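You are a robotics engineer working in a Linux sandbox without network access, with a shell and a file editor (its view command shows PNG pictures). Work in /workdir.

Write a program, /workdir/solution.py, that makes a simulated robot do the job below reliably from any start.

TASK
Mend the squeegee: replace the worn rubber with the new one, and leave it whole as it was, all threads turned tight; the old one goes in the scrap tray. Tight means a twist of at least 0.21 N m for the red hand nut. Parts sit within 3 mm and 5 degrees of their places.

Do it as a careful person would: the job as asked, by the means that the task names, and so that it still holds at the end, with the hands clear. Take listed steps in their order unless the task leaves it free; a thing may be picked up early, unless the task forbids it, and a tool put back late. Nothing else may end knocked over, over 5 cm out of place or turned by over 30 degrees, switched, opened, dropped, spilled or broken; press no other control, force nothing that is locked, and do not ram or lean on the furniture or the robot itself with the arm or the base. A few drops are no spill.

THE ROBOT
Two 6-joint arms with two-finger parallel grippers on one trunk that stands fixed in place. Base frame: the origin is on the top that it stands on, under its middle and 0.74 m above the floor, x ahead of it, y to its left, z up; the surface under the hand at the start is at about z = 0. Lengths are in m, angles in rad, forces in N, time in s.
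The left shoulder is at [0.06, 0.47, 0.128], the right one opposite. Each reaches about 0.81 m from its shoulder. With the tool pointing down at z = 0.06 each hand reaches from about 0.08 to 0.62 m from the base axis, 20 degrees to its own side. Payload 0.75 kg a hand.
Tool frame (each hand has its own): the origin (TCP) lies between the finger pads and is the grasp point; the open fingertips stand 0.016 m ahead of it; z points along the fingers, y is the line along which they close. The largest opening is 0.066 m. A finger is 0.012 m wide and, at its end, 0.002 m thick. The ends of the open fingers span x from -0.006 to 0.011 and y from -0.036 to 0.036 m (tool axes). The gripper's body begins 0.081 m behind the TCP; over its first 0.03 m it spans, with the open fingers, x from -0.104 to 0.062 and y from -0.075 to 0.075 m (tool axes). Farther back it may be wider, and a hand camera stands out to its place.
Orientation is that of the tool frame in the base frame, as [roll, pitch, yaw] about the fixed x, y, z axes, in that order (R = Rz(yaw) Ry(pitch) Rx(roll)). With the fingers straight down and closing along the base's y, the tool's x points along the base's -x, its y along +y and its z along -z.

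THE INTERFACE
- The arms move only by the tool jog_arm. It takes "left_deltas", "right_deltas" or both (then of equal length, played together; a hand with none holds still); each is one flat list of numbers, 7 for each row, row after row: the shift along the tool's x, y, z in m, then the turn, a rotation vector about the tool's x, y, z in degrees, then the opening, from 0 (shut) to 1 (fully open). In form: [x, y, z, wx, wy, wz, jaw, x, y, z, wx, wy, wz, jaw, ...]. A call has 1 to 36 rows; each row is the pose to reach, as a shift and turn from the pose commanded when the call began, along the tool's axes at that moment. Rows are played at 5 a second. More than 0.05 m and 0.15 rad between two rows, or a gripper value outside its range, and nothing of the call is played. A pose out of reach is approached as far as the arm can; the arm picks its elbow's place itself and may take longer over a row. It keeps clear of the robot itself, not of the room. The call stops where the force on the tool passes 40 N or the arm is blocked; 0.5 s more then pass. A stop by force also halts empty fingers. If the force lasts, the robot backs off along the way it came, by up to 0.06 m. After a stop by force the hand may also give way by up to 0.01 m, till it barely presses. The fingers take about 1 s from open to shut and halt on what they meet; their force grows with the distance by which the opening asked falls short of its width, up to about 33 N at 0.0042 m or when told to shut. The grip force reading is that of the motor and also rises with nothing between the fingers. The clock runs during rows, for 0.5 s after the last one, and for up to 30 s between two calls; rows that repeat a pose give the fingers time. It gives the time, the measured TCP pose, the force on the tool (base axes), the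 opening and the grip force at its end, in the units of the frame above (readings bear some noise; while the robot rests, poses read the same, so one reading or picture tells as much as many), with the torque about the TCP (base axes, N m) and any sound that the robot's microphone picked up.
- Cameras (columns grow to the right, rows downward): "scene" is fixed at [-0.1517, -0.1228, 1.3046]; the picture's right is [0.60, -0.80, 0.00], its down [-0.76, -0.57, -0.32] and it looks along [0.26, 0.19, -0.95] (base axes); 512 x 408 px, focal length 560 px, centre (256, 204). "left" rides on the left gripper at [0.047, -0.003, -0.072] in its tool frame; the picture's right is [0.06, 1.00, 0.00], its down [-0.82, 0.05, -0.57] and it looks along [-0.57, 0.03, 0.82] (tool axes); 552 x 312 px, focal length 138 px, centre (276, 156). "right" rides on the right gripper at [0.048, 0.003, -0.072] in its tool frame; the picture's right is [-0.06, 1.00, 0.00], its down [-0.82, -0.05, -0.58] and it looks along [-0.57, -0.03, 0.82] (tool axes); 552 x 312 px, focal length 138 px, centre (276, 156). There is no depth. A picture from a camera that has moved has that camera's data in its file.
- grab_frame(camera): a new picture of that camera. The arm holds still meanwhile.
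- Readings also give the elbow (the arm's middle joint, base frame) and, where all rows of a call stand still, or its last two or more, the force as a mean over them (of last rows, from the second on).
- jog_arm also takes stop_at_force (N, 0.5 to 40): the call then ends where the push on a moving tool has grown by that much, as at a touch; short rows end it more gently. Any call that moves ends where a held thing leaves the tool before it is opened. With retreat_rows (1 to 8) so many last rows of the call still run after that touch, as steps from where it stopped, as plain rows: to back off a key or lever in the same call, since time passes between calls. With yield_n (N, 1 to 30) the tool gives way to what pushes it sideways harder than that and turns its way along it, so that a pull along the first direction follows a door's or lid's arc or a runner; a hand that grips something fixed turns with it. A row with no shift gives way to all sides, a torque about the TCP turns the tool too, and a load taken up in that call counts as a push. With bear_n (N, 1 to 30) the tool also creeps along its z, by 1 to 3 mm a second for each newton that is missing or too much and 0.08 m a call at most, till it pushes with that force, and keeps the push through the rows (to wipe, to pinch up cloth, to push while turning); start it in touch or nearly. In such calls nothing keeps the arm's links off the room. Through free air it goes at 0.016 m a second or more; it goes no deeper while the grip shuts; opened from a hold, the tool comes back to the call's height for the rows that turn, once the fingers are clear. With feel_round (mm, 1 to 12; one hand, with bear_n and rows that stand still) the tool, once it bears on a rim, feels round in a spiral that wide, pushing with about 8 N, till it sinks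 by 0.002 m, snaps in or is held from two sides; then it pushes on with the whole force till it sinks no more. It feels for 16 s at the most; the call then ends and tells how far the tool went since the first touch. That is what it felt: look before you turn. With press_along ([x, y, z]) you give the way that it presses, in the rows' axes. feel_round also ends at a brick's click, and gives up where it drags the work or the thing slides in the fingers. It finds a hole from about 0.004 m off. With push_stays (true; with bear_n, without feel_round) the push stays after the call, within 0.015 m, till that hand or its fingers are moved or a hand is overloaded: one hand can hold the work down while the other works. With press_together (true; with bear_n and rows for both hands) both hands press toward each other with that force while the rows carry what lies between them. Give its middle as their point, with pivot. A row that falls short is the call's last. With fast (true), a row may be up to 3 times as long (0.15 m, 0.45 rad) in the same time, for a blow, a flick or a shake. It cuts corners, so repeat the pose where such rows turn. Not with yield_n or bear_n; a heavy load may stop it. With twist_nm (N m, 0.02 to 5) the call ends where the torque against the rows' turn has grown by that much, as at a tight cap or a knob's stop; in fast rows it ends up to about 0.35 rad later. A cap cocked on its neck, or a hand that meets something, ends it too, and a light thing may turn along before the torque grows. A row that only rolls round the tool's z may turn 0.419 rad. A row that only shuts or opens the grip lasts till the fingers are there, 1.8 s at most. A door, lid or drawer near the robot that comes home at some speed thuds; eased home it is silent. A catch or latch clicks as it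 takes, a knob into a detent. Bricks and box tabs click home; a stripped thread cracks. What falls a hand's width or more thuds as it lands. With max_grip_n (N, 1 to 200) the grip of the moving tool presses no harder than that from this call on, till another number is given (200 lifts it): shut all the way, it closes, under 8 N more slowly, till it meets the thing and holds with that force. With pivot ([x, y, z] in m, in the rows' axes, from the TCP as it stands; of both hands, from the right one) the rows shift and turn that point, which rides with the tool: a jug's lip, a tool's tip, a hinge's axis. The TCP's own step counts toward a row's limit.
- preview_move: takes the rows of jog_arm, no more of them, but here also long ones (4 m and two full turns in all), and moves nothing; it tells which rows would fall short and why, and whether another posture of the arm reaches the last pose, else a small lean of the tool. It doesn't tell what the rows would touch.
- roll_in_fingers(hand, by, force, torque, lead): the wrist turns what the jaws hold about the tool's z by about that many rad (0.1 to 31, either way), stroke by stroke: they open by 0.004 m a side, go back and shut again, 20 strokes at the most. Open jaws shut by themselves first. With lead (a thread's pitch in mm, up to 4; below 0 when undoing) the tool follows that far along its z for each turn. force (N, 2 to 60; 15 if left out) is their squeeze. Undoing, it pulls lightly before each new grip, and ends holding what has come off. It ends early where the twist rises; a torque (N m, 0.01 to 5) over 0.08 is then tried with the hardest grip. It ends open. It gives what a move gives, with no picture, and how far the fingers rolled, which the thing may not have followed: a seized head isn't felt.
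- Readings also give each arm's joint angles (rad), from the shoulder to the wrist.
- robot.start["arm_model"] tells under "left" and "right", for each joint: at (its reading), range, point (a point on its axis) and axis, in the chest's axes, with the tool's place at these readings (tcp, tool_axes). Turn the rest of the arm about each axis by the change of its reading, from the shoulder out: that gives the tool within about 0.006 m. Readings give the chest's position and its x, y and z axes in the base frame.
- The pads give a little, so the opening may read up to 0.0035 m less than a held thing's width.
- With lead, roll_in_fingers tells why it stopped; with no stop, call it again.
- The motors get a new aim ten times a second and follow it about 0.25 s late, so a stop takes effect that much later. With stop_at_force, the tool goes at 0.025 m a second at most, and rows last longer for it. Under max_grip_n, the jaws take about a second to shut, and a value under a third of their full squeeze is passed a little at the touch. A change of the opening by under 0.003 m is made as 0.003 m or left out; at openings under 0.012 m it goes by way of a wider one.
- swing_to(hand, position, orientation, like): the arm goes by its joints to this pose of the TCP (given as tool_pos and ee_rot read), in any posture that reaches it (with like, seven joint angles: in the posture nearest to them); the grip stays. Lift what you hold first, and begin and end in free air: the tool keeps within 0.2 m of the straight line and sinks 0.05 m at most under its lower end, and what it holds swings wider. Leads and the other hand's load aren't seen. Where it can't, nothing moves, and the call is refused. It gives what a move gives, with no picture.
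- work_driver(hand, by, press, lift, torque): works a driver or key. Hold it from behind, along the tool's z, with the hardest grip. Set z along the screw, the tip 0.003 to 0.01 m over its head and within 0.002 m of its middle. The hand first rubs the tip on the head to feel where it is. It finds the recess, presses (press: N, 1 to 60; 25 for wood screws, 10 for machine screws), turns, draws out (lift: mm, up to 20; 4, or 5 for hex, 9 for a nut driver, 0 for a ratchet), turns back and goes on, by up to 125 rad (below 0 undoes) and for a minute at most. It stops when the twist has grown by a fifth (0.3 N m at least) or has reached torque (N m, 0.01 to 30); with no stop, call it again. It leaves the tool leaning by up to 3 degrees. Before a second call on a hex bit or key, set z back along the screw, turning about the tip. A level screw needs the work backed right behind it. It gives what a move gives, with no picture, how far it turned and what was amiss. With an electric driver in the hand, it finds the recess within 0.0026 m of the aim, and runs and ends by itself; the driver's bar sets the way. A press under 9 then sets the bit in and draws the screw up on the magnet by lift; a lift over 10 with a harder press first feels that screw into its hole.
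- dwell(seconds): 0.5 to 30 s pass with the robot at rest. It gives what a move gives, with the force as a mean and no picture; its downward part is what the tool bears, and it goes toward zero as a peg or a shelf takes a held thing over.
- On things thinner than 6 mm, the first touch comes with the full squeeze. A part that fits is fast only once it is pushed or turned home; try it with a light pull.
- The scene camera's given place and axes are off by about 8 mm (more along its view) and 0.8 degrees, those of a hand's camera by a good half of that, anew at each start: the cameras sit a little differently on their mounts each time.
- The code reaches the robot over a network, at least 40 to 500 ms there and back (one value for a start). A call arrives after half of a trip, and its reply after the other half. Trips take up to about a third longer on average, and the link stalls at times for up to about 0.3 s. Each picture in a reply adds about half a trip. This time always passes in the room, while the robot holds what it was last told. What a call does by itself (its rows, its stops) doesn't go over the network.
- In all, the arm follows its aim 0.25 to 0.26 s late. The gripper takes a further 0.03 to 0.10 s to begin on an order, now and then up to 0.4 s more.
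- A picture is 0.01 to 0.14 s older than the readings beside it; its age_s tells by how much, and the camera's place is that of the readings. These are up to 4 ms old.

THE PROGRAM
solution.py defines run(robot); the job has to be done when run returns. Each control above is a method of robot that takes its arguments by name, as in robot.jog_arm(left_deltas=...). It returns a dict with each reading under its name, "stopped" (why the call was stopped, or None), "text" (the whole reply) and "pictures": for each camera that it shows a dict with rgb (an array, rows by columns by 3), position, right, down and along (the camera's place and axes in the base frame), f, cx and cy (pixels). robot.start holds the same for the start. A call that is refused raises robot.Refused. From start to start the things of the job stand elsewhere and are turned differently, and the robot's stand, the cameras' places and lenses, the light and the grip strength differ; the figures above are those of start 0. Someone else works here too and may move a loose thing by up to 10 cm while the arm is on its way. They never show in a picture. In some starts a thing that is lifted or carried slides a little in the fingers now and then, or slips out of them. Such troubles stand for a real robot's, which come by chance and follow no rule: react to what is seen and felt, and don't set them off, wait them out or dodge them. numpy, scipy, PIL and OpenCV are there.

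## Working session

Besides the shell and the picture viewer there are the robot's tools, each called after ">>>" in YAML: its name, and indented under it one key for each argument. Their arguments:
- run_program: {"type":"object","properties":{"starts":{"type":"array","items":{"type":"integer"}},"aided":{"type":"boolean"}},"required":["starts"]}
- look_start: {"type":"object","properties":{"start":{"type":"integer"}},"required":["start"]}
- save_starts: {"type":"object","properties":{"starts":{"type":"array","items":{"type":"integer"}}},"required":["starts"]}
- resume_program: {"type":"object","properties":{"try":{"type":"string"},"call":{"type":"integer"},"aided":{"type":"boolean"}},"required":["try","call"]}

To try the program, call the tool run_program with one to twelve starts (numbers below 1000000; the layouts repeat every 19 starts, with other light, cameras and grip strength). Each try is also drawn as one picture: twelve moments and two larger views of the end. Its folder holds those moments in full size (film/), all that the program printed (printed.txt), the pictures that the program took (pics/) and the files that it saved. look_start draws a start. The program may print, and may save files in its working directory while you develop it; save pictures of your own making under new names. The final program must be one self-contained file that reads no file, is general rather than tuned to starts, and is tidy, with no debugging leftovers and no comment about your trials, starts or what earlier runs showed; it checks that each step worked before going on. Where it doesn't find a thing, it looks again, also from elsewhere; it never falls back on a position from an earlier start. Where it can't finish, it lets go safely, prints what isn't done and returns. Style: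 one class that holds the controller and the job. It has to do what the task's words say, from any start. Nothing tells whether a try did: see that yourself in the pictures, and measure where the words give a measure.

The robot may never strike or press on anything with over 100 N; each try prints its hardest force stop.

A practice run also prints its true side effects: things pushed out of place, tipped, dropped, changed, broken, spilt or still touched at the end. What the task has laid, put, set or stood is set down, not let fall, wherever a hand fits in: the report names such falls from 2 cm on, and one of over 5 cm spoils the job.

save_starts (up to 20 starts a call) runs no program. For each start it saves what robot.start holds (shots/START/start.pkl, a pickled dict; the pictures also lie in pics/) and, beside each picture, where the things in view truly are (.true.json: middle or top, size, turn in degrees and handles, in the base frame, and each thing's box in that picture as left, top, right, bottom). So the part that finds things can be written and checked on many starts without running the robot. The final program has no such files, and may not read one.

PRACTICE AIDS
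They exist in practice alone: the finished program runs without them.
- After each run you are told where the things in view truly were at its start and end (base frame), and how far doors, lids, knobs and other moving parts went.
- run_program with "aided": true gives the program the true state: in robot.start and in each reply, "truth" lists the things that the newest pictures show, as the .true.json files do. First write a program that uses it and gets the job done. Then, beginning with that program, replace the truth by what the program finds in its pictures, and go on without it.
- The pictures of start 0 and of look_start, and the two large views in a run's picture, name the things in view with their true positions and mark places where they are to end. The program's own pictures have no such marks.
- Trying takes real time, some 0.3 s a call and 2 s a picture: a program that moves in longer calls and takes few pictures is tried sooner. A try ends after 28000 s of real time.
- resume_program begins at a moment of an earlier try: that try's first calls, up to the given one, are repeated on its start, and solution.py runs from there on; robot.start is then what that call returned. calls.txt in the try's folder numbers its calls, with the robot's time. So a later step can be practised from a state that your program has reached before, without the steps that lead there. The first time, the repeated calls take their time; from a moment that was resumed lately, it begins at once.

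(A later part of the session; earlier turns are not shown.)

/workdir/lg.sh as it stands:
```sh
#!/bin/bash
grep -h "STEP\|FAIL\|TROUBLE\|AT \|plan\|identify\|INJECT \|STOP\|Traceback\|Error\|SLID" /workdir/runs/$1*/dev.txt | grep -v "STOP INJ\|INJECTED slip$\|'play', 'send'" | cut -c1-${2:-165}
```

>>> run_program:
  starts: [520,521,522,523,524,525,526,527,528,529,530,531]
  aided: true

```text
start 520: the program ran to its end; ended at 1707 s after 990 calls; force stops 0; side effects: none; picture: runs/050_start520/film.png
truly, at the start (base frame, m): new rubber middle [0.174, -0.112, 0.005], turned -84.0 degrees; clamp bar middle [0.28, -0.1, 0.035], turned -90.0 degrees; red hand nut middle [0.28, -0.045, 0.049], turned -90.0 degrees; red hand nut middle [0.28, -0.155, 0.049], turned -90.0 degrees; worn rubber middle [0.268, -0.1, 0.025], turned -90.0 degrees; scrap tray top [0.198, 0.174, 0.004], turned -95.0 degrees; squeegee handle middle [0.31, -0.1, 0.032], turned -90.0 degrees; leaflet middle [0.511, -0.057, 0.133], turned -100.0 degrees; scrap tray middle [0.198, 0.174, 0.015], turned -95.0 degrees
truly, at the end (base frame, m): new rubber middle [0.269, -0.099, 0.024], turned -91.0 degrees; clamp bar middle [0.28, -0.101, 0.035], turned -91.0 degrees; red hand nut middle [0.281, -0.045, 0.049], turned -171.0 degrees; red hand nut middle [0.279, -0.155, 0.049], turned 71.0 degrees; worn rubber middle [0.196, 0.181, 0.009], turned 82.0 degrees; scrap tray top [0.193, 0.177, 0.004], turned -98.0 degrees; scrap tray middle [0.193, 0.177, 0.015], turned -98.0 degrees; squeegee handle middle [0.31, -0.101, 0.032], turned -91.0 degrees; leaflet middle [0.511, -0.057, 0.133], turned -100.0 degrees
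TROUBLE scrap worn rubber: the worn rubber sticks on the studs
The squeegee is mended.
injected {'clamp bar': 2, 'worn rubber': 2, 'new rubber': 2, 'left nut': 2} twists ['0.42', '0.42'] slips 8

start 521: the program ran to its end; ended at 1982 s after 1169 calls; force stops 0; side effects: none; picture: runs/050_start521/film.png
truly, at the start (base frame, m): new rubber middle [0.331, -0.478, 0.005], turned 129.0 degrees; clamp bar middle [0.28, -0.1, 0.035], turned -90.0 degrees; red hand nut middle [0.28, -0.045, 0.049], turned -90.0 degrees; red hand nut middle [0.28, -0.155, 0.049], turned -90.0 degrees; worn rubber middle [0.268, -0.1, 0.025], turned -90.0 degrees; scrap tray top [0.376, 0.221, 0.004], turned -96.0 degrees; leaflet middle [0.601, -0.238, 0.133], turned -109.0 degrees; squeegee handle middle [0.31, -0.1, 0.032], turned -90.0 degrees; scrap tray middle [0.376, 0.221, 0.015], turned -96.0 degrees
truly, at the end (base frame, m): new rubber middle [0.268, -0.098, 0.024], turned -90.0 degrees; clamp bar middle [0.28, -0.099, 0.035], turned -90.0 degrees; red hand nut middle [0.28, -0.044, 0.049], turned -8.0 degrees; red hand nut middle [0.28, -0.154, 0.049], turned 168.0 degrees; worn rubber middle [0.378, 0.219, 0.009], turned -96.0 degrees; scrap tray top [0.378, 0.219, 0.004], turned -96.0 degrees; scrap tray middle [0.378, 0.219, 0.015], turned -96.0 degrees; squeegee handle middle [0.31, -0.099, 0.032], turned -90.0 degrees; leaflet middle [0.601, -0.238, 0.133], turned -109.0 degrees
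TROUBLE put on left nut: the fingers met something beside the left nut
TROUBLE put on left nut: the fingers met something beside the left nut
TROUBLE put on left nut: the fingers met something beside the left nut
TROUBLE put on left nut: the fingers met something beside the left nut
TROUBLE put on left nut: the fingers met something beside the left nut
TROUBLE put on left nut: the fingers met something beside the left nut
The squeegee is mended.
injected {'left nut': 2, 'worn rubber': 2, 'new rubber': 1, 'right nut': 1} twists ['0.44', '0.41'] slips 7

start 522: the program ran to its end; ended at 1209 s after 709 calls; force stops 0; side effects: none; picture: runs/050_start522/film.png
truly, at the start (base frame, m): new rubber middle [0.361, -0.394, 0.005], turned -21.0 degrees; clamp bar middle [0.28, -0.1, 0.035], turned -90.0 degrees; red hand nut middle [0.28, -0.045, 0.049], turned -90.0 degrees; red hand nut middle [0.28, -0.155, 0.049], turned -90.0 degrees; worn rubber middle [0.268, -0.1, 0.025], turned -90.0 degrees; scrap tray top [0.173, 0.181, 0.004], turned -87.0 degrees; squeegee handle middle [0.31, -0.1, 0.032], turned -90.0 degrees; leaflet middle [0.539, -0.075, 0.133], turned -77.0 degrees; scrap tray middle [0.173, 0.181, 0.015], turned -87.0 degrees
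truly, at the end (base frame, m): new rubber middle [0.268, -0.1, 0.024], turned -90.0 degrees; clamp bar middle [0.28, -0.098, 0.035], turned -91.0 degrees; red hand nut middle [0.281, -0.044, 0.049], turned 82.0 degrees; red hand nut middle [0.279, -0.154, 0.049], turned 62.0 degrees; worn rubber middle [0.173, 0.181, 0.009], turned 93.0 degrees; scrap tray top [0.173, 0.181, 0.004], turned -87.0 degrees; scrap tray middle [0.173, 0.181, 0.015], turned -87.0 degrees; squeegee handle middle [0.31, -0.099, 0.032], turned -91.0 degrees; leaflet middle [0.539, -0.075, 0.133], turned -77.0 degrees
The squeegee is mended.
injected {'right nut': 2} twists ['0.44', '0.42'] slips 2

start 523: the program ran to its end; ended at 1514 s after 974 calls; force stops 0; side effects: none; picture: runs/050_start523/film.png
truly, at the start (base frame, m): new rubber middle [0.151, -0.163, 0.005], turned -101.0 degrees; clamp bar middle [0.28, 0.0, 0.035], turned -90.0 degrees; red hand nut middle [0.28, 0.055, 0.049], turned -90.0 degrees; red hand nut middle [0.28, -0.055, 0.049], turned -90.0 degrees; worn rubber middle [0.268, 0.0, 0.025], turned -90.0 degrees; scrap tray top [0.217, 0.304, 0.004], turned -105.0 degrees; squeegee handle middle [0.31, 0.0, 0.032], turned -90.0 degrees; scrap tray middle [0.217, 0.304, 0.015], turned -105.0 degrees; leaflet middle [0.573, 0.03, 0.133], turned -94.0 degrees
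truly, at the end (base frame, m): new rubber middle [0.268, 0.002, 0.024], turned -90.0 degrees; clamp bar middle [0.28, 0.001, 0.035], turned -90.0 degrees; red hand nut middle [0.281, 0.056, 0.049], turned 6.0 degrees; red hand nut middle [0.28, -0.054, 0.049], turned 81.0 degrees; worn rubber middle [0.217, 0.304, 0.009], turned -105.0 degrees; scrap tray top [0.217, 0.304, 0.004], turned -105.0 degrees; scrap tray middle [0.217, 0.304, 0.015], turned -105.0 degrees; squeegee handle middle [0.31, 0.001, 0.032], turned -90.0 degrees
The squeegee is mended.
injected {'left nut': 2, 'right nut': 2, 'clamp bar': 1, 'new rubber': 2} twists ['0.36', '0.38'] slips 7

start 524: the program ran to its end; ended at 1298 s after 787 calls; force stops 0; side effects: none; picture: runs/050_start524/film.png
truly, at the start (base frame, m): new rubber middle [0.191, -0.219, 0.005], turned -125.0 degrees; clamp bar middle [0.28, 0.1, 0.035], turned -90.0 degrees; red hand nut middle [0.28, 0.155, 0.049], turned -90.0 degrees; red hand nut middle [0.28, 0.045, 0.049], turned -90.0 degrees; worn rubber middle [0.268, 0.1, 0.025], turned -90.0 degrees; scrap tray top [0.322, 0.396, 0.004], turned -76.0 degrees; squeegee handle middle [0.31, 0.1, 0.032], turned -90.0 degrees; scrap tray middle [0.322, 0.396, 0.015], turned -76.0 degrees; leaflet middle [0.578, 0.0, 0.133], turned -75.0 degrees
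truly, at the end (base frame, m): new rubber middle [0.269, 0.1, 0.024], turned -90.0 degrees; clamp bar middle [0.281, 0.1, 0.035], turned -90.0 degrees; red hand nut middle [0.281, 0.155, 0.049], turned 142.0 degrees; red hand nut middle [0.28, 0.045, 0.049], turned 97.0 degrees; worn rubber middle [0.323, 0.395, 0.009], turned -76.0 degrees; scrap tray top [0.322, 0.396, 0.004], turned -76.0 degrees; scrap tray middle [0.322, 0.396, 0.015], turned -76.0 degrees; squeegee handle middle [0.31, 0.1, 0.032], turned -90.0 degrees
The squeegee is mended.
injected {'left nut': 1, 'right nut': 2, 'worn rubber': 1} twists ['0.44', '0.48'] slips 3

start 525: the program ran to its end; ended at 1089 s after 675 calls; force stops 0; side effects: none; picture: runs/050_start525/film.png
truly, at the start (base frame, m): new rubber middle [0.164, -0.279, 0.005], turned -180.0 degrees; clamp bar middle [0.28, -0.1, 0.035], turned -90.0 degrees; red hand nut middle [0.28, -0.045, 0.049], turned -90.0 degrees; red hand nut middle [0.28, -0.155, 0.049], turned -90.0 degrees; worn rubber middle [0.268, -0.1, 0.025], turned -90.0 degrees; scrap tray top [0.35, 0.194, 0.004], turned -96.0 degrees; squeegee handle middle [0.31, -0.1, 0.032], turned -90.0 degrees; scrap tray middle [0.35, 0.194, 0.015], turned -96.0 degrees; leaflet middle [0.571, -0.05, 0.133], turned -102.0 degrees
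truly, at the end (base frame, m): new rubber middle [0.268, -0.098, 0.024], turned -91.0 degrees; clamp bar middle [0.281, -0.098, 0.035], turned -91.0 degrees; red hand nut middle [0.28, -0.044, 0.049], turned 76.0 degrees; red hand nut middle [0.279, -0.154, 0.049], turned 35.0 degrees; worn rubber middle [0.351, 0.194, 0.009], turned 84.0 degrees; scrap tray top [0.35, 0.194, 0.004], turned -96.0 degrees; scrap tray middle [0.35, 0.194, 0.015], turned -96.0 degrees; squeegee handle middle [0.31, -0.099, 0.032], turned -90.0 degrees
The squeegee is mended.
injected {'left nut': 2} twists ['0.36', '0.36'] slips 2

start 526: the program ran to its end; ended at 1827 s after 1092 calls; force stops 1, the hardest at 48 N; side effects: none; picture: runs/050_start526/film.png
truly, at the start (base frame, m): new rubber middle [0.265, -0.263, 0.005], turned -47.0 degrees; clamp bar middle [0.28, 0.0, 0.035], turned -90.0 degrees; red hand nut middle [0.28, 0.055, 0.049], turned -90.0 degrees; red hand nut middle [0.28, -0.055, 0.049], turned -90.0 degrees; worn rubber middle [0.268, 0.0, 0.025], turned -90.0 degrees; scrap tray top [0.325, 0.341, 0.004], turned -117.0 degrees; squeegee handle middle [0.31, 0.0, 0.032], turned -90.0 degrees; scrap tray middle [0.325, 0.341, 0.015], turned -117.0 degrees; leaflet middle [0.558, -0.124, 0.133], turned -89.0 degrees
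truly, at the end (base frame, m): new rubber middle [0.268, 0.0, 0.024], turned -91.0 degrees; clamp bar middle [0.28, 0.001, 0.035], turned -91.0 degrees; red hand nut middle [0.28, 0.055, 0.049], turned -175.0 degrees; red hand nut middle [0.279, -0.055, 0.049], turned -93.0 degrees; worn rubber middle [0.326, 0.342, 0.009], turned 63.0 degrees; scrap tray middle [0.325, 0.342, 0.015], turned -117.0 degrees; leaflet middle [0.558, -0.124, 0.133], turned -89.0 degrees; squeegee handle middle [0.31, -0.001, 0.032], turned -90.0 degrees
TROUBLE put on clamp bar: the clamp bar does not go into its place
TROUBLE put on left nut: stopped in row 1 (left hand): the force on the tool passed its limit at 48 N (the rea
The squeegee is mended.
injected {'left nut': 2, 'right nut': 2, 'new rubber': 1, 'clamp bar': 2} twists ['0.41', '0.45'] slips 5

start 527: the program ran to its end; ended at 1285 s after 796 calls; force stops 0; side effects: none; picture: runs/050_start527/film.png
truly, at the start (base frame, m): new rubber middle [0.069, -0.261, 0.005], turned -152.0 degrees; clamp bar middle [0.28, -0.1, 0.035], turned -90.0 degrees; red hand nut middle [0.28, -0.045, 0.049], turned -90.0 degrees; red hand nut middle [0.28, -0.155, 0.049], turned -90.0 degrees; worn rubber middle [0.268, -0.1, 0.025], turned -90.0 degrees; scrap tray top [0.329, 0.204, 0.004], turned -95.0 degrees; squeegee handle middle [0.31, -0.1, 0.032], turned -90.0 degrees; leaflet middle [0.529, -0.081, 0.133], turned -94.0 degrees; scrap tray middle [0.329, 0.204, 0.015], turned -95.0 degrees
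truly, at the end (base frame, m): new rubber middle [0.269, -0.098, 0.024], turned -90.0 degrees; clamp bar middle [0.281, -0.098, 0.035], turned -91.0 degrees; red hand nut middle [0.281, -0.044, 0.049], turned -26.0 degrees; red hand nut middle [0.28, -0.154, 0.049], turned 87.0 degrees; worn rubber middle [0.329, 0.203, 0.009], turned -95.0 degrees; scrap tray top [0.33, 0.203, 0.004], turned -95.0 degrees; scrap tray middle [0.33, 0.203, 0.015], turned -95.0 degrees; squeegee handle middle [0.311, -0.099, 0.032], turned -90.0 degrees; leaflet middle [0.529, -0.081, 0.133], turned -94.0 degrees
TROUBLE scrap worn rubber: the fingers met something beside the worn rubber
TROUBLE put on left nut: the fingers met something beside the left nut
TROUBLE put on left nut: the fingers met something beside the left nut
TROUBLE put on left nut: the fingers met something beside the left nut
The squeegee is mended.
injected {'left nut': 1, 'clamp bar': 2} twists ['0.40', '0.38'] slips 3

start 528: the program ran to its end; ended at 1500 s after 939 calls; force stops 0; side effects: none; picture: runs/050_start528/film.png
truly, at the start (base frame, m): new rubber middle [0.394, -0.336, 0.005], turned -22.0 degrees; clamp bar middle [0.28, 0.0, 0.035], turned -90.0 degrees; red hand nut middle [0.28, 0.055, 0.049], turned -90.0 degrees; red hand nut middle [0.28, -0.055, 0.049], turned -90.0 degrees; worn rubber middle [0.268, 0.0, 0.025], turned -90.0 degrees; scrap tray top [0.257, 0.283, 0.004], turned -72.0 degrees; squeegee handle middle [0.31, 0.0, 0.032], turned -90.0 degrees; leaflet middle [0.538, 0.103, 0.133], turned -70.0 degrees; scrap tray middle [0.257, 0.283, 0.015], turned -72.0 degrees
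truly, at the end (base frame, m): new rubber middle [0.27, 0.002, 0.024], turned -90.0 degrees; clamp bar middle [0.281, 0.002, 0.035], turned -90.0 degrees; red hand nut middle [0.281, 0.056, 0.049], turned -110.0 degrees; red hand nut middle [0.281, -0.054, 0.049], turned -62.0 degrees; worn rubber middle [0.257, 0.283, 0.009], turned -72.0 degrees; scrap tray top [0.257, 0.283, 0.004], turned -72.0 degrees; scrap tray middle [0.257, 0.283, 0.015], turned -72.0 degrees; leaflet middle [0.538, 0.103, 0.133], turned -70.0 degrees; squeegee handle middle [0.311, 0.001, 0.032], turned -90.0 degrees
The squeegee is mended.
injected {'left nut': 2, 'clamp bar': 1, 'worn rubber': 2, 'right nut': 2} twists ['0.38', '0.36'] slips 7

start 529: the program ran to its end; ended at 2763 s after 1074 calls; force stops 0; side effects: none; picture: runs/050_start529/film.png
truly, at the start (base frame, m): new rubber middle [0.223, -0.274, 0.005], turned -132.0 degrees; clamp bar middle [0.23, 0.05, 0.035], turned -90.0 degrees; red hand nut middle [0.23, 0.105, 0.049], turned -90.0 degrees; red hand nut middle [0.23, -0.005, 0.049], turned -90.0 degrees; worn rubber middle [0.218, 0.05, 0.025], turned -90.0 degrees; scrap tray top [0.253, 0.386, 0.004], turned -116.0 degrees; squeegee handle middle [0.26, 0.05, 0.032], turned -90.0 degrees; leaflet middle [0.503, -0.042, 0.133], turned -106.0 degrees; scrap tray middle [0.253, 0.386, 0.015], turned -116.0 degrees
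truly, at the end (base frame, m): new rubber middle [0.218, 0.051, 0.025], turned -90.0 degrees; clamp bar middle [0.231, 0.05, 0.035], turned -90.0 degrees; red hand nut middle [0.124, -0.139, 0.008], turned -62.0 degrees; worn rubber middle [0.253, 0.387, 0.009], turned 64.0 degrees; scrap tray top [0.253, 0.386, 0.004], turned -116.0 degrees; scrap tray middle [0.253, 0.386, 0.015], turned -116.0 degrees; squeegee handle middle [0.26, 0.05, 0.032], turned -90.0 degrees; blue ink tub middle [0.68, -0.41, 0.04], turned -78.0 degrees
TROUBLE put on left nut: the left nut is nowhere to be seen
TROUBLE put on left nut: the left nut is nowhere to be seen
TROUBLE put on left nut: the left nut is nowhere to be seen
TROUBLE put on left nut: the left nut is nowhere to be seen
TROUBLE put on left nut: the left nut is nowhere to be seen
TROUBLE put on left nut: the left nut is nowhere to be seen
TROUBLE put on left nut: the left nut is nowhere to be seen
TROUBLE put on left nut: the left nut is nowhere to be seen
Not done: put on left nut, put on right nut.
injected {'clamp bar': 2, 'left nut': 2} twists [] slips 4

start 530: the program ran to its end; ended at 1504 s after 858 calls; force stops 0; side effects: none; picture: runs/050_start530/film.png
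truly, at the start (base frame, m): new rubber middle [0.36, -0.32, 0.005], turned -8.0 degrees; clamp bar middle [0.23, -0.05, 0.035], turned -90.0 degrees; red hand nut middle [0.23, 0.005, 0.049], turned -90.0 degrees; red hand nut middle [0.23, -0.105, 0.049], turned -90.0 degrees; worn rubber middle [0.218, -0.05, 0.025], turned -90.0 degrees; scrap tray top [0.266, 0.261, 0.004], turned -84.0 degrees; leaflet middle [0.528, 0.029, 0.133], turned -88.0 degrees; scrap tray middle [0.266, 0.261, 0.015], turned -84.0 degrees; squeegee handle middle [0.26, -0.05, 0.032], turned -90.0 degrees
truly, at the end (base frame, m): new rubber middle [0.219, -0.049, 0.024], turned -91.0 degrees; clamp bar middle [0.23, -0.049, 0.035], turned -91.0 degrees; red hand nut middle [0.231, 0.006, 0.049], turned 151.0 degrees; red hand nut middle [0.23, -0.104, 0.049], turned 144.0 degrees; worn rubber middle [0.256, 0.259, 0.009], turned -82.0 degrees; scrap tray top [0.257, 0.257, 0.004], turned -82.0 degrees; scrap tray middle [0.257, 0.257, 0.015], turned -82.0 degrees; squeegee handle middle [0.26, -0.049, 0.032], turned -91.0 degrees
TROUBLE scrap worn rubber: the worn rubber is not in the tray
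TROUBLE scrap worn rubber: the fingers met something beside the worn rubber
TROUBLE scrap worn rubber: the fingers met something beside the worn rubber
TROUBLE put on left nut: the fingers met something beside the left nut
TROUBLE put on left nut: the fingers met something beside the left nut
The squeegee is mended.
injected {'left nut': 2, 'right nut': 2} twists ['0.38', '0.40'] slips 2

start 531: the program ran to its end; ended at 1712 s after 963 calls; force stops 0; side effects: none; picture: runs/050_start531/film.png
truly, at the start (base frame, m): new rubber middle [0.18, -0.298, 0.005], turned -119.0 degrees; clamp bar middle [0.28, 0.0, 0.035], turned -90.0 degrees; red hand nut middle [0.28, 0.055, 0.049], turned -90.0 degrees; red hand nut middle [0.28, -0.055, 0.049], turned -90.0 degrees; worn rubber middle [0.268, 0.0, 0.025], turned -90.0 degrees; scrap tray top [0.262, 0.316, 0.004], turned -112.0 degrees; squeegee handle middle [0.31, 0.0, 0.032], turned -90.0 degrees; scrap tray middle [0.262, 0.316, 0.015], turned -112.0 degrees; leaflet middle [0.588, -0.031, 0.133], turned -105.0 degrees
truly, at the end (base frame, m): new rubber middle [0.269, 0.0, 0.024], turned -91.0 degrees; clamp bar middle [0.28, -0.001, 0.035], turned -90.0 degrees; red hand nut middle [0.28, 0.055, 0.049], turned -148.0 degrees; red hand nut middle [0.279, -0.055, 0.049], turned -43.0 degrees; worn rubber middle [0.265, 0.316, 0.009], turned -112.0 degrees; scrap tray top [0.263, 0.316, 0.004], turned -112.0 degrees; scrap tray middle [0.263, 0.316, 0.015], turned -112.0 degrees; squeegee handle middle [0.31, -0.001, 0.032], turned -91.0 degrees
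The squeegee is mended.
injected {'right nut': 2, 'clamp bar': 1, 'left nut': 2} twists ['0.39', '0.41'] slips 5
```

```bash
cd /workdir && ./lg.sh 050_start529 150 | sed -n '/put_on left nut/,$p' | head -60
```

```text
#512 t=1021 STEP put_on left nut
  #516 v113 l identify left nut merit 0.89 (0.90/0.89) fits 3 1s [320.9 238.7   8. ] yaw -180 tilt 0 | true [320. 238.   8.] yaw -23 tilt 0
  AT left nut [320.9 238.7   8. ] yaw -180 tilt 0 | true [320. 238.   8.] yaw -23 tilt 0
  plan left nut to [229.3 106.4  48.2] tilt 0 left tip [-3.9  0.   5.7] yaw -180 lean -0 0.3s
INJECT left nut #538 at [253.5 140.5  95.9] width 0.0
TROUBLE put on left nut: the left nut slipped out of the fingers
#539 t=1074 STEP put_on left nut
  #542 v118 l identify left nut merit 0.78 (0.80/0.76) fits 49 4s [212.8 225.4   8. ] yaw 0 tilt 180 | true [212. 223.   8.] yaw -61 tilt 0
  #544 v119 l identify left nut merit 0.90 (0.90/0.89) fits 3 1s [212.6 223.8   8. ] yaw -128 tilt 0 | true [212. 223.   8.] yaw -61 tilt 0
  AT left nut [212.6 223.8   8. ] yaw -128 tilt 0 | true [212. 223.   8.] yaw -61 tilt 0
  #546 v120 l identify left nut merit 0.86 (0.87/0.85) fits 3 1s [212.6 224.2   8. ] yaw -128 tilt 0 | true [212. 223.   8.] yaw -61 tilt 0
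  AT left nut [212.6 224.2   8. ] yaw -128 tilt 0 | true [212. 223.   8.] yaw -61 tilt 0
  plan left nut to [228.9 106.2  48.2] tilt 0 left tip [-3.8 -0.   5.7] yaw -128 lean -0 0.2s
INJECT left nut #564 at [226.6 103.3  95.1] width 0.0
TROUBLE put on left nut: the left nut slipped out of the fingers
#566 t=1127 STEP put_on left nut
  #569 v125 l identify left nut merit 0.10 (0.17/0.15) fits 4 2s [232.6 106.2  82.7] yaw -72 tilt 177 | true [ 124. -139.    8.] yaw 28 tilt 0
  #571 v126 l identify left nut merit 0.03 (0.13/0.05) fits 6 1s [228.8 105.7  56. ] yaw -0 tilt 2 | true [ 124. -139.    8.] yaw 28 tilt 0
  #573 v127 l identify left nut merit 0.42 (0.46/0.38) fits 7 1s [ 409.2 -237.5    8. ] yaw -0 tilt 180 | true [ 124. -139.    8.] yaw 28 tilt 0
  #577 v128 r identify left nut merit 0.27 (0.33/0.22) fits 6 1s [ 409.7 -162.     8. ] yaw 0 tilt 0 | true [ 124. -139.    8.] yaw 28 tilt 0
  #580 v129 r identify left nut merit 0.63 (0.69/0.69) fits 41 5s [ 404.7 -178.2   13.2] yaw 170 tilt 96 | true [ 124. -139.    8.] yaw 28 tilt 0
  #582 v130 r identify left nut merit 0.54 (0.65/0.55) fits 46 4s [ 403.9 -182.6   13.2] yaw 150 tilt 99 | true [ 124. -139.    8.] yaw 28 tilt 0
  #585 v131 l identify left nut merit 0.07 (0.16/0.10) fits 4 1s [230.4 105.7  57.1] yaw -1 tilt 3 | true [ 124. -139.    8.] yaw 28 tilt 0
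  #587 v132 l identify left nut merit 0.40 (0.41/0.38) fits 7 2s [ 413.7 -275.7    8. ] yaw -0 tilt 180 | true [ 124. -139.    8.] yaw 28 tilt 0
  #590 v133 r identify left nut merit 0.00 (0.00/0.00) fits 3 1s [ 413.7 -275.7    8. ] yaw -0 tilt 180 | true [ 124. -139.    8.] yaw 28 tilt 0
  #593 v134 r identify left nut merit 0.65 (0.68/0.62) fits 16 2s [ 63.3 344.4   8. ] yaw -0 tilt 180 | true [ 47. 343.  15.] yaw 242 tilt 90
  #596 v135 l identify left nut merit 0.23 (0.31/0.26) fits 7 2s [253.  346.4  26.8] yaw -2 tilt 165 | true [ 47. 343.  15.] yaw 242 tilt 90
  #599 v136 r identify left nut merit 0.58 (0.67/0.50) fits 9 3s [ 63.1 344.7   8. ] yaw -0 tilt 180 | true [ 47. 343.  15.] yaw 242 tilt 90
  #602 v137 l identify left nut merit 0.25 (0.37/0.25) fits 13 4s [254.4 348.9  26.6] yaw -0 tilt 17 | true [ 47. 343.  15.] yaw 242 tilt 90
  #605 v138 l identify left nut merit 0.63 (0.64/0.62) fits 15 4s [ 38.2 342.8   8. ] yaw -0 tilt 180 | true [ 47. 343.  15.] yaw 242 tilt 90
  #608 v139 l identify left nut merit 0.00 (0.00/0.00) fits 5 1s [ 38.2 342.8   8. ] yaw -0 tilt 180 | true [ 47. 343.  15.] yaw 242 tilt 90
  #611 v140 r identify left nut merit 0.33 (0.33/0.33) fits 6 3s [ 417.6 -153.3    8. ] yaw -0 tilt 0 | true [ 124. -139.    8.] yaw 28 tilt 0
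  #613 v141 r identify left nut merit 0.66 (0.78/0.67) fits 42 4s [ 427.4 -172.1   21.8] yaw -119 tilt 86 | true [ 124. -139.    8.] yaw 28 tilt 0
  #615 v142 r identify left nut merit 0.54 (0.65/0.54) fits 44 7s [ 422.4 -166.    21.6] yaw 172 tilt 122 | true [ 124. -139.    8.] yaw 28 tilt 0
  #617 v143 r identify left nut merit 0.57 (0.68/0.58) fits 46 4s [ 423.5 -165.6   22.6] yaw 172 tilt 125 | true [ 124. -139.    8.] yaw 28 tilt 0
  AT left nut [ 423.5 -165.6   22.6] yaw 172 tilt 125 | true [ 124. -139.    8.] yaw 28 tilt 0
  #619 v144 r identify left nut merit 0.59 (0.68/0.62) fits 44 7s [ 422.2 -165.8   22.5] yaw 172 tilt 121 | true [ 124. -139.    8.] yaw 28 tilt 0
  AT left nut [ 422.2 -165.8   22.5] yaw 172 tilt 121 | true [ 124. -139.    8.] yaw 28 tilt 0
  plan left nut to [228.9 106.   48.2] tilt 0 None 0.1s
  plan left nut to [100. 120.   0.] tilt 0 None 0.0s
  plan left nut to [140. -60.   0.] tilt 0 None 0.0s
  plan left nut to [ 96.2 120.    2.6] tilt 20 None 0.4s
  plan left nut to [136.2 -60.    2.6] tilt 20 None 0.4s
  plan left nut to [ 89.  120.   14.7] tilt 90 right tip [ 5.2  0.6 11.6] yaw 169 lean 24 3.5s
  #627 v146 r identify left nut merit 0.45 (0.54/0.48) fits 3 2s [ 423.4 -166.3   24.5] yaw 170 tilt 116 | true [ 124. -139.    8.] yaw 28 tilt 0
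  #629 v147 r identify left nut merit 0.56 (0.62/0.61) fits 3 1s [ 423.4 -167.8   24.5] yaw 173 tilt 116 | true [ 124. -139.    8.] yaw 28 tilt 0
  AT left nut [ 423.4 -167.8   24.5] yaw 173 tilt 116 | true [ 124. -139.    8.] yaw 28 tilt 0
  plan left nut to [228.9 106.   48.2] tilt 0 None 0.0s
  plan left nut to [100. 120.   0.] tilt 0 None 0.0s
  plan left nut to [140. -60.   0.] tilt 0 None 0.0s
  plan left nut to [ 96.2 120.    2.6] tilt 20 right tip [5.  0.6 9.4] yaw 170 lean 44 1.2s
  #637 v149 r identify left nut merit 0.43 (0.52/0.46) fits 3 3s [ 424.1 -167.7   25.7] yaw 173 tilt 115 | true [ 124. -139.    8.] yaw 28 tilt 0
  #639 v150 r identify left nut merit 0.53 (0.62/0.56) fits 3 1s [ 423.5 -167.5   26. ] yaw 174 tilt 110 | true [ 124. -139.    8.] yaw 28 tilt 0
  #641 v151 r identify left nut merit 0.48 (0.56/0.53) fits 3 2s [ 424.7 -167.8   28.3] yaw 174 tilt 108 | true [ 124. -139.    8.] yaw 28 tilt 0
  #643 v152 r identify left nut merit 0.35 (0.41/0.29) fits 7 2s [ 411.6 -180.6    8. ] yaw 0 tilt 0 | true [ 124. -139.    8.] yaw 28 tilt 0
  #645 v153 r identify left nut merit 0.08 (0.11/0.05) fits 3 3s [ 411.8 -179.9    8. ] yaw 0 tilt 0 | true [ 124. -139.    8.] yaw 28 tilt 0
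  #647 v154 r identify left nut merit 0.00 (0.00/0.00) fits 3 1s [ 411.6 -180.6    8. ] yaw 0 tilt 0 | true [ 124. -139.    8.] yaw 28 tilt 0
  #649 v155 r identify left nut merit 0.09 (0.17/0.00) fits 5 1s [ 413.6 -181.1    8. ] yaw 0 tilt 0 | true [ 124. -139.    8.] yaw 28 tilt 0
  #652 v156 l identify left nut merit 0.03 (0.06/0.00) fits 4 2s [ 411.6 -180.7    8. ] yaw 0 tilt 0 | true [ 124. -139.    8.] yaw 28 tilt 0
  #655 v157 r identify left nut merit 0.33 (0.36/0.30) fits 14 1s [ 63.1 352.    8. ] yaw 0 tilt 0 | true [ 47. 343.  15.] yaw 242 tilt 90
```

View /workdir/runs/050_start529/film.png

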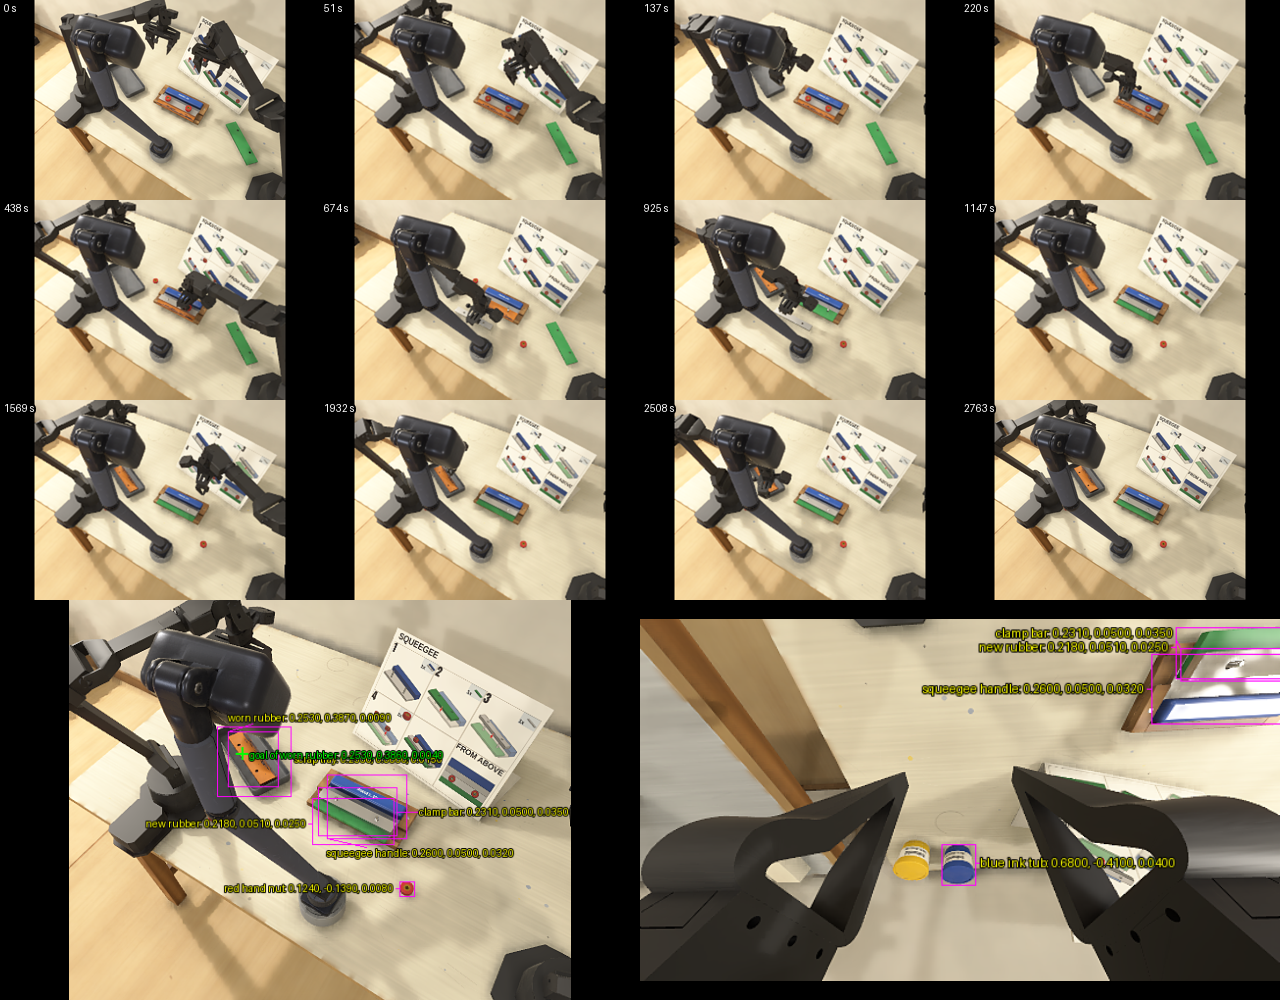

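```bash
cd /workdir && ./lg.sh 050_start521 150 | sed -n '/put_on left nut/,$p' | grep -v "None\|identify\|FAIL" | head -70
```

```text
#572 t=932 STEP put_on left nut
  AT left nut [ 44.  115.6   8. ] yaw 0 tilt 180 | true [ 46. 115.   8.] yaw 241 tilt 180
  plan left nut to [129.   60.   14.7] tilt 90 left tip [ 0.4 -0.4 11.8] yaw 45 lean 35 6.5s
INJECT left nut #598 at [96.6 98.4 84.8] width 0.0
TROUBLE put on left nut: the left nut slipped out of the fingers
#600 t=986 STEP put_on left nut
  AT left nut [81.4 88.7  8. ] yaw 102 tilt 180 | true [83. 88.  8.] yaw 120 tilt 180
  AT left nut [81.1 88.3  8. ] yaw 102 tilt 180 | true [83. 88.  8.] yaw 120 tilt 180
  plan left nut to [129.   60.   14.7] tilt 90 left tip [ 0.   0.6 11.8] yaw 12 lean 35 8.9s
  #632 SLID left nut [0.8 0.1 2.6] [ 0.  -7.7  0. ]
  AT left nut [145.   60.9  13.3] yaw -135 tilt 92 | true [146.  61.  15.] yaw 45 tilt 90
  plan left nut to [160.  60.   0.] tilt 0 left tip [ 3.4 -0.1  6.9] yaw 45 lean -52 1.0s
TROUBLE put on left nut: the fingers met something beside the left nut
#665 t=1104 STEP put_on left nut
  AT left nut [145.2  61.5  14. ] yaw -135 tilt 91 | true [146.  61.  15.] yaw 45 tilt 90
  plan left nut to [160.  60.   0.] tilt 0 left tip [ 3.3 -0.1  6.9] yaw 45 lean -52 1.2s
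TROUBLE put on left nut: the fingers met something beside the left nut
#689 t=1146 STEP put_on left nut
  AT left nut [145.2  61.7  14.2] yaw -136 tilt 91 | true [146.  61.  15.] yaw 45 tilt 90
  plan left nut to [160.  60.   0.] tilt 0 left tip [ 3.3 -0.1  6.9] yaw 44 lean -52 2.0s
  #694 plan SHOVE left nut
  AT left nut [ 99.9 106.6  13. ] yaw -135 tilt 91 | true [102. 106.  15.] yaw 46 tilt 90
  plan left nut to [160.  60.   0.] tilt 0 left tip [ 3.3 -0.1  6.9] yaw 45 lean -52 3.3s
TROUBLE put on left nut: the fingers met something beside the left nut
#736 t=1230 STEP put_on left nut
  AT left nut [ 99.9 106.8  13.1] yaw -134 tilt 91 | true [102. 106.  15.] yaw 46 tilt 90
  plan left nut to [160.  60.   0.] tilt 0 left tip [ 3.3 -0.1  6.9] yaw 46 lean -52 1.2s
TROUBLE put on left nut: the fingers met something beside the left nut
#757 t=1268 STEP put_on left nut
  AT left nut [100.  107.   13.6] yaw -134 tilt 91 | true [102. 106.  15.] yaw 46 tilt 90
  plan left nut to [160.  60.   0.] tilt 0 left tip [ 3.3 -0.2  6.9] yaw 46 lean -52 2.4s
  #762 plan SHOVE left nut
  AT left nut [ 58.2 157.3  13.6] yaw -106 tilt 91 | true [ 60. 156.  15.] yaw 74 tilt 90
  plan left nut to [160.  60.   0.] tilt 0 right tip [ 3.3 -0.2  6.9] yaw 74 lean -52 0.8s
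TROUBLE put on left nut: the fingers met something beside the left nut
#809 t=1365 STEP put_on left nut
  AT left nut [ 57.6 157.4  13. ] yaw -107 tilt 91 | true [ 60. 156.  15.] yaw 74 tilt 90
  plan left nut to [160.  60.   0.] tilt 0 right tip [ 3.3 -0.3  6.9] yaw 73 lean -52 0.8s
TROUBLE put on left nut: the fingers met something beside the left nut
#831 t=1410 STEP put_on left nut
  AT left nut [ 57.7 157.3  12.7] yaw -106 tilt 90 | true [ 60. 156.  15.] yaw 74 tilt 90
  plan left nut to [160.  60.   0.] tilt 0 right tip [ 3.3 -0.3  6.8] yaw 74 lean -52 0.7s
  #835 plan SHOVE left nut
  AT left nut [ 16.5 219.7   8. ] yaw -28 tilt 0 | true [ 18. 218.   8.] yaw 51 tilt 0
  plan left nut to [281.  -43.8  48.2] tilt 0 left tip [0.  3.8 5.7] yaw -118 lean -0 3.6s
  #1008 STOP stopped in row 9 (left hand): the torque grew by the amount asked; the commanded pose is now the measured one
  AT left nut [279.2 -44.2  48.6] yaw 44 tilt 0 | true [280. -44.  49.] yaw 82 tilt 0
#1015 t=1708 STEP put_on right nut
  AT right nut [ 280.5 -300.5    8. ] yaw -180 tilt 0 | true [ 283. -299.    8.] yaw -38 tilt 0
  plan right nut to [ 278.7 -154.4   48.2] tilt 0 right tip [-3.9  0.   5.7] yaw -180 lean -0 0.1s
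INJECT right nut #1043 at [ 277.1 -151.1   91.5] width 0.0
TROUBLE put on right nut: the right nut slipped out of the fingers
#1045 t=1761 STEP put_on right nut
  AT right nut [ 285.3 -161.7   53.1] yaw -21 tilt 48 | true [ 287. -162.   54.] yaw 168 tilt 49
  AT right nut [ 285.5 -161.4   53. ] yaw -22 tilt 48 | true [ 287. -162.   54.] yaw 168 tilt 49
  plan right nut to [ 278.7 -154.2   48.2] tilt 0 right tip [ 1.8 -1.2  6.2] yaw -46 lean 24 1.2s
  #1161 STOP stopped in row 5 (right hand): the torque grew by the amount asked; the commanded pose is now the measured one
  AT right nut [ 278.1 -154.6   49. ] yaw 89 tilt 0 | true [ 280. -154.   49.] yaw 258 tilt 0
#1168 t=1977 STEP withdraw
```

```bash
cd /workdir && ./lg.sh 050_start526 170 | sed -n '/put_on clamp bar/,$p' | grep -v "None\|identify" | head -50
```

```text
#466 t=776 STEP put_on clamp bar
  AT clamp bar [159.   -0.3   6. ] yaw 0 tilt 0
  plan clamp bar to [285.   -0.7  29. ] tilt 0 right tip [ 0. -0.  2.] yaw 90 lean 0 0.1s
  #498 SLID clamp bar [ 2.8  0.1 -0.2] [ 0.  -0.6 -0. ]
  #508 SLID clamp bar [-2.8  0.   0.4] [ 0.   0.4 -0. ]
  #514 SLID clamp bar [ 2.6  0.  -0.2] [-0.2 -0.5  0. ]
  #523 SLID clamp bar [-2.6 -0.   0. ] [ 0.1 -0.3 -0. ]
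  #527 SLID clamp bar [ 2.2 -0.  -0. ] [ 0.1 -0.5  0. ]
  #534 SLID clamp bar [-2.2 -0.   0. ] [ 0.2 -0.  -0. ]
  #536 SLID clamp bar [ 2.  -0.  -0.2] [ 0.  -0.4 -0. ]
  #549 SLID clamp bar [-2.2 -0.   0.1] [ 0.1 -0.3  0. ]
  #567 SLID clamp bar [ 2.1 -0.   0. ] [ 0.1 -0.5  0. ]
  #584 t=926 FAIL ['put_on', 'put_on', 'put'] 
TROUBLE put on clamp bar: the clamp bar does not go into its place
#609 t=956 STEP put_on clamp bar
  AT clamp bar [161.7  -0.7   5.7] yaw 0 tilt 0
  AT clamp bar [161.8  -0.3   5.7] yaw -0 tilt 0
  plan clamp bar to [285.6   0.1  29. ] tilt 0 right tip [0. 0. 2.] yaw 90 lean 0 0.1s
INJECT clamp bar #633 at [287.3  -5.1  78.8] width 0.0294
INJECT clamp bar #635 at [287.5  -6.7  74.6] width 0.0294
  #636 SLID clamp bar [-2.4  0.   6.3] [ 0.1 -0.7 -0.1]
  AT clamp bar [285.1   0.3  35.1] yaw 0 tilt 0
#650 t=1012 STEP put_on left nut
  AT left nut [240.8 172.3   8. ] yaw 0 tilt 180
  plan left nut to [149.  160.   14.7] tilt 90 left tip [-0.4  0.4 11.8] yaw -135 lean 35 12.3s
INJECT left nut #677 at [239.1 166.4  89.7] width 0.0
TROUBLE put on left nut: the left nut slipped out of the fingers
#679 t=1063 STEP put_on left nut
  AT left nut [238.9 174.8   8. ] yaw -0 tilt 180
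  AT left nut [238.8 174.9   8. ] yaw -0 tilt 180
  plan left nut to [149.  160.   14.7] tilt 90 left tip [-0.6 -0.  11.8] yaw 180 lean 35 4.6s
  #709 STOP stopped in row 1 (left hand): the force on the tool passed its limit at 48 N (the readings are from after the 
  #709 t=1111 FAIL ['put_on', 'put_on', 'fetch', 'pick', 'close_on', 'jaws', 'send'] 
TROUBLE put on left nut: stopped in row 1 (left hand): the force on the tool passed its limit at 48 N (the readings are from after the stop); the commanded pose is now th
#711 t=1115 STEP put_on left nut
  AT left nut [239.5 180.3   8. ] yaw 0 tilt 180 | true [235. 180.   8.] yaw 56 tilt 180
  plan left nut to [149.  160.   14.7] tilt 90 left tip [ 0.6 -0.  11.8] yaw 0 lean 35 4.4s
  #716 plan SHOVE left nut
  AT left nut [210.  233.6   9.4] yaw 45 tilt 174
  plan left nut to [149.  180.   14.7] tilt 90 left tip [-1.1 -1.4 13.4] yaw -180 lean 35 6.8s
  #766 SLID left nut [-0.8  0.3  2.4] [ 0.1 -1.8  0.1]
  AT left nut [154.6 179.2  14.3] yaw -174 tilt 91 | true [151. 180.  15.] yaw 185 tilt 90
  plan left nut to [140. 180.   0.] tilt 0 left tip [-2.4 -2.3  6.9] yaw -175 lean -52 1.7s
  AT left nut [140.5 180.2   8. ] yaw -135 tilt 0 | true [137. 181.   8.] yaw 223 tilt 0
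  plan left nut to [284.5  55.3  48.2] tilt 0 left tip [-3.9  0.   5.7] yaw -135 lean -0 0.1s
  #910 STOP stopped in row 9 (left hand): the torque grew by the amount asked; the commanded pose is now the measured one
  AT left nut [285.7  55.3  48.7] yaw -45 tilt 0 | true [281.  55.  49.] yaw -85 tilt 0
#917 t=1491 STEP put_on right nut
  AT right nut [   0.2 -173.1    8. ] yaw 0 tilt 180 | true [  -5. -172.    8.] yaw 43 tilt 180
  plan right nut to [  49.  -180.    14.7] tilt 90 right tip [-0.4 -0.4 11.8] yaw 135 lean 35 6.8s
```

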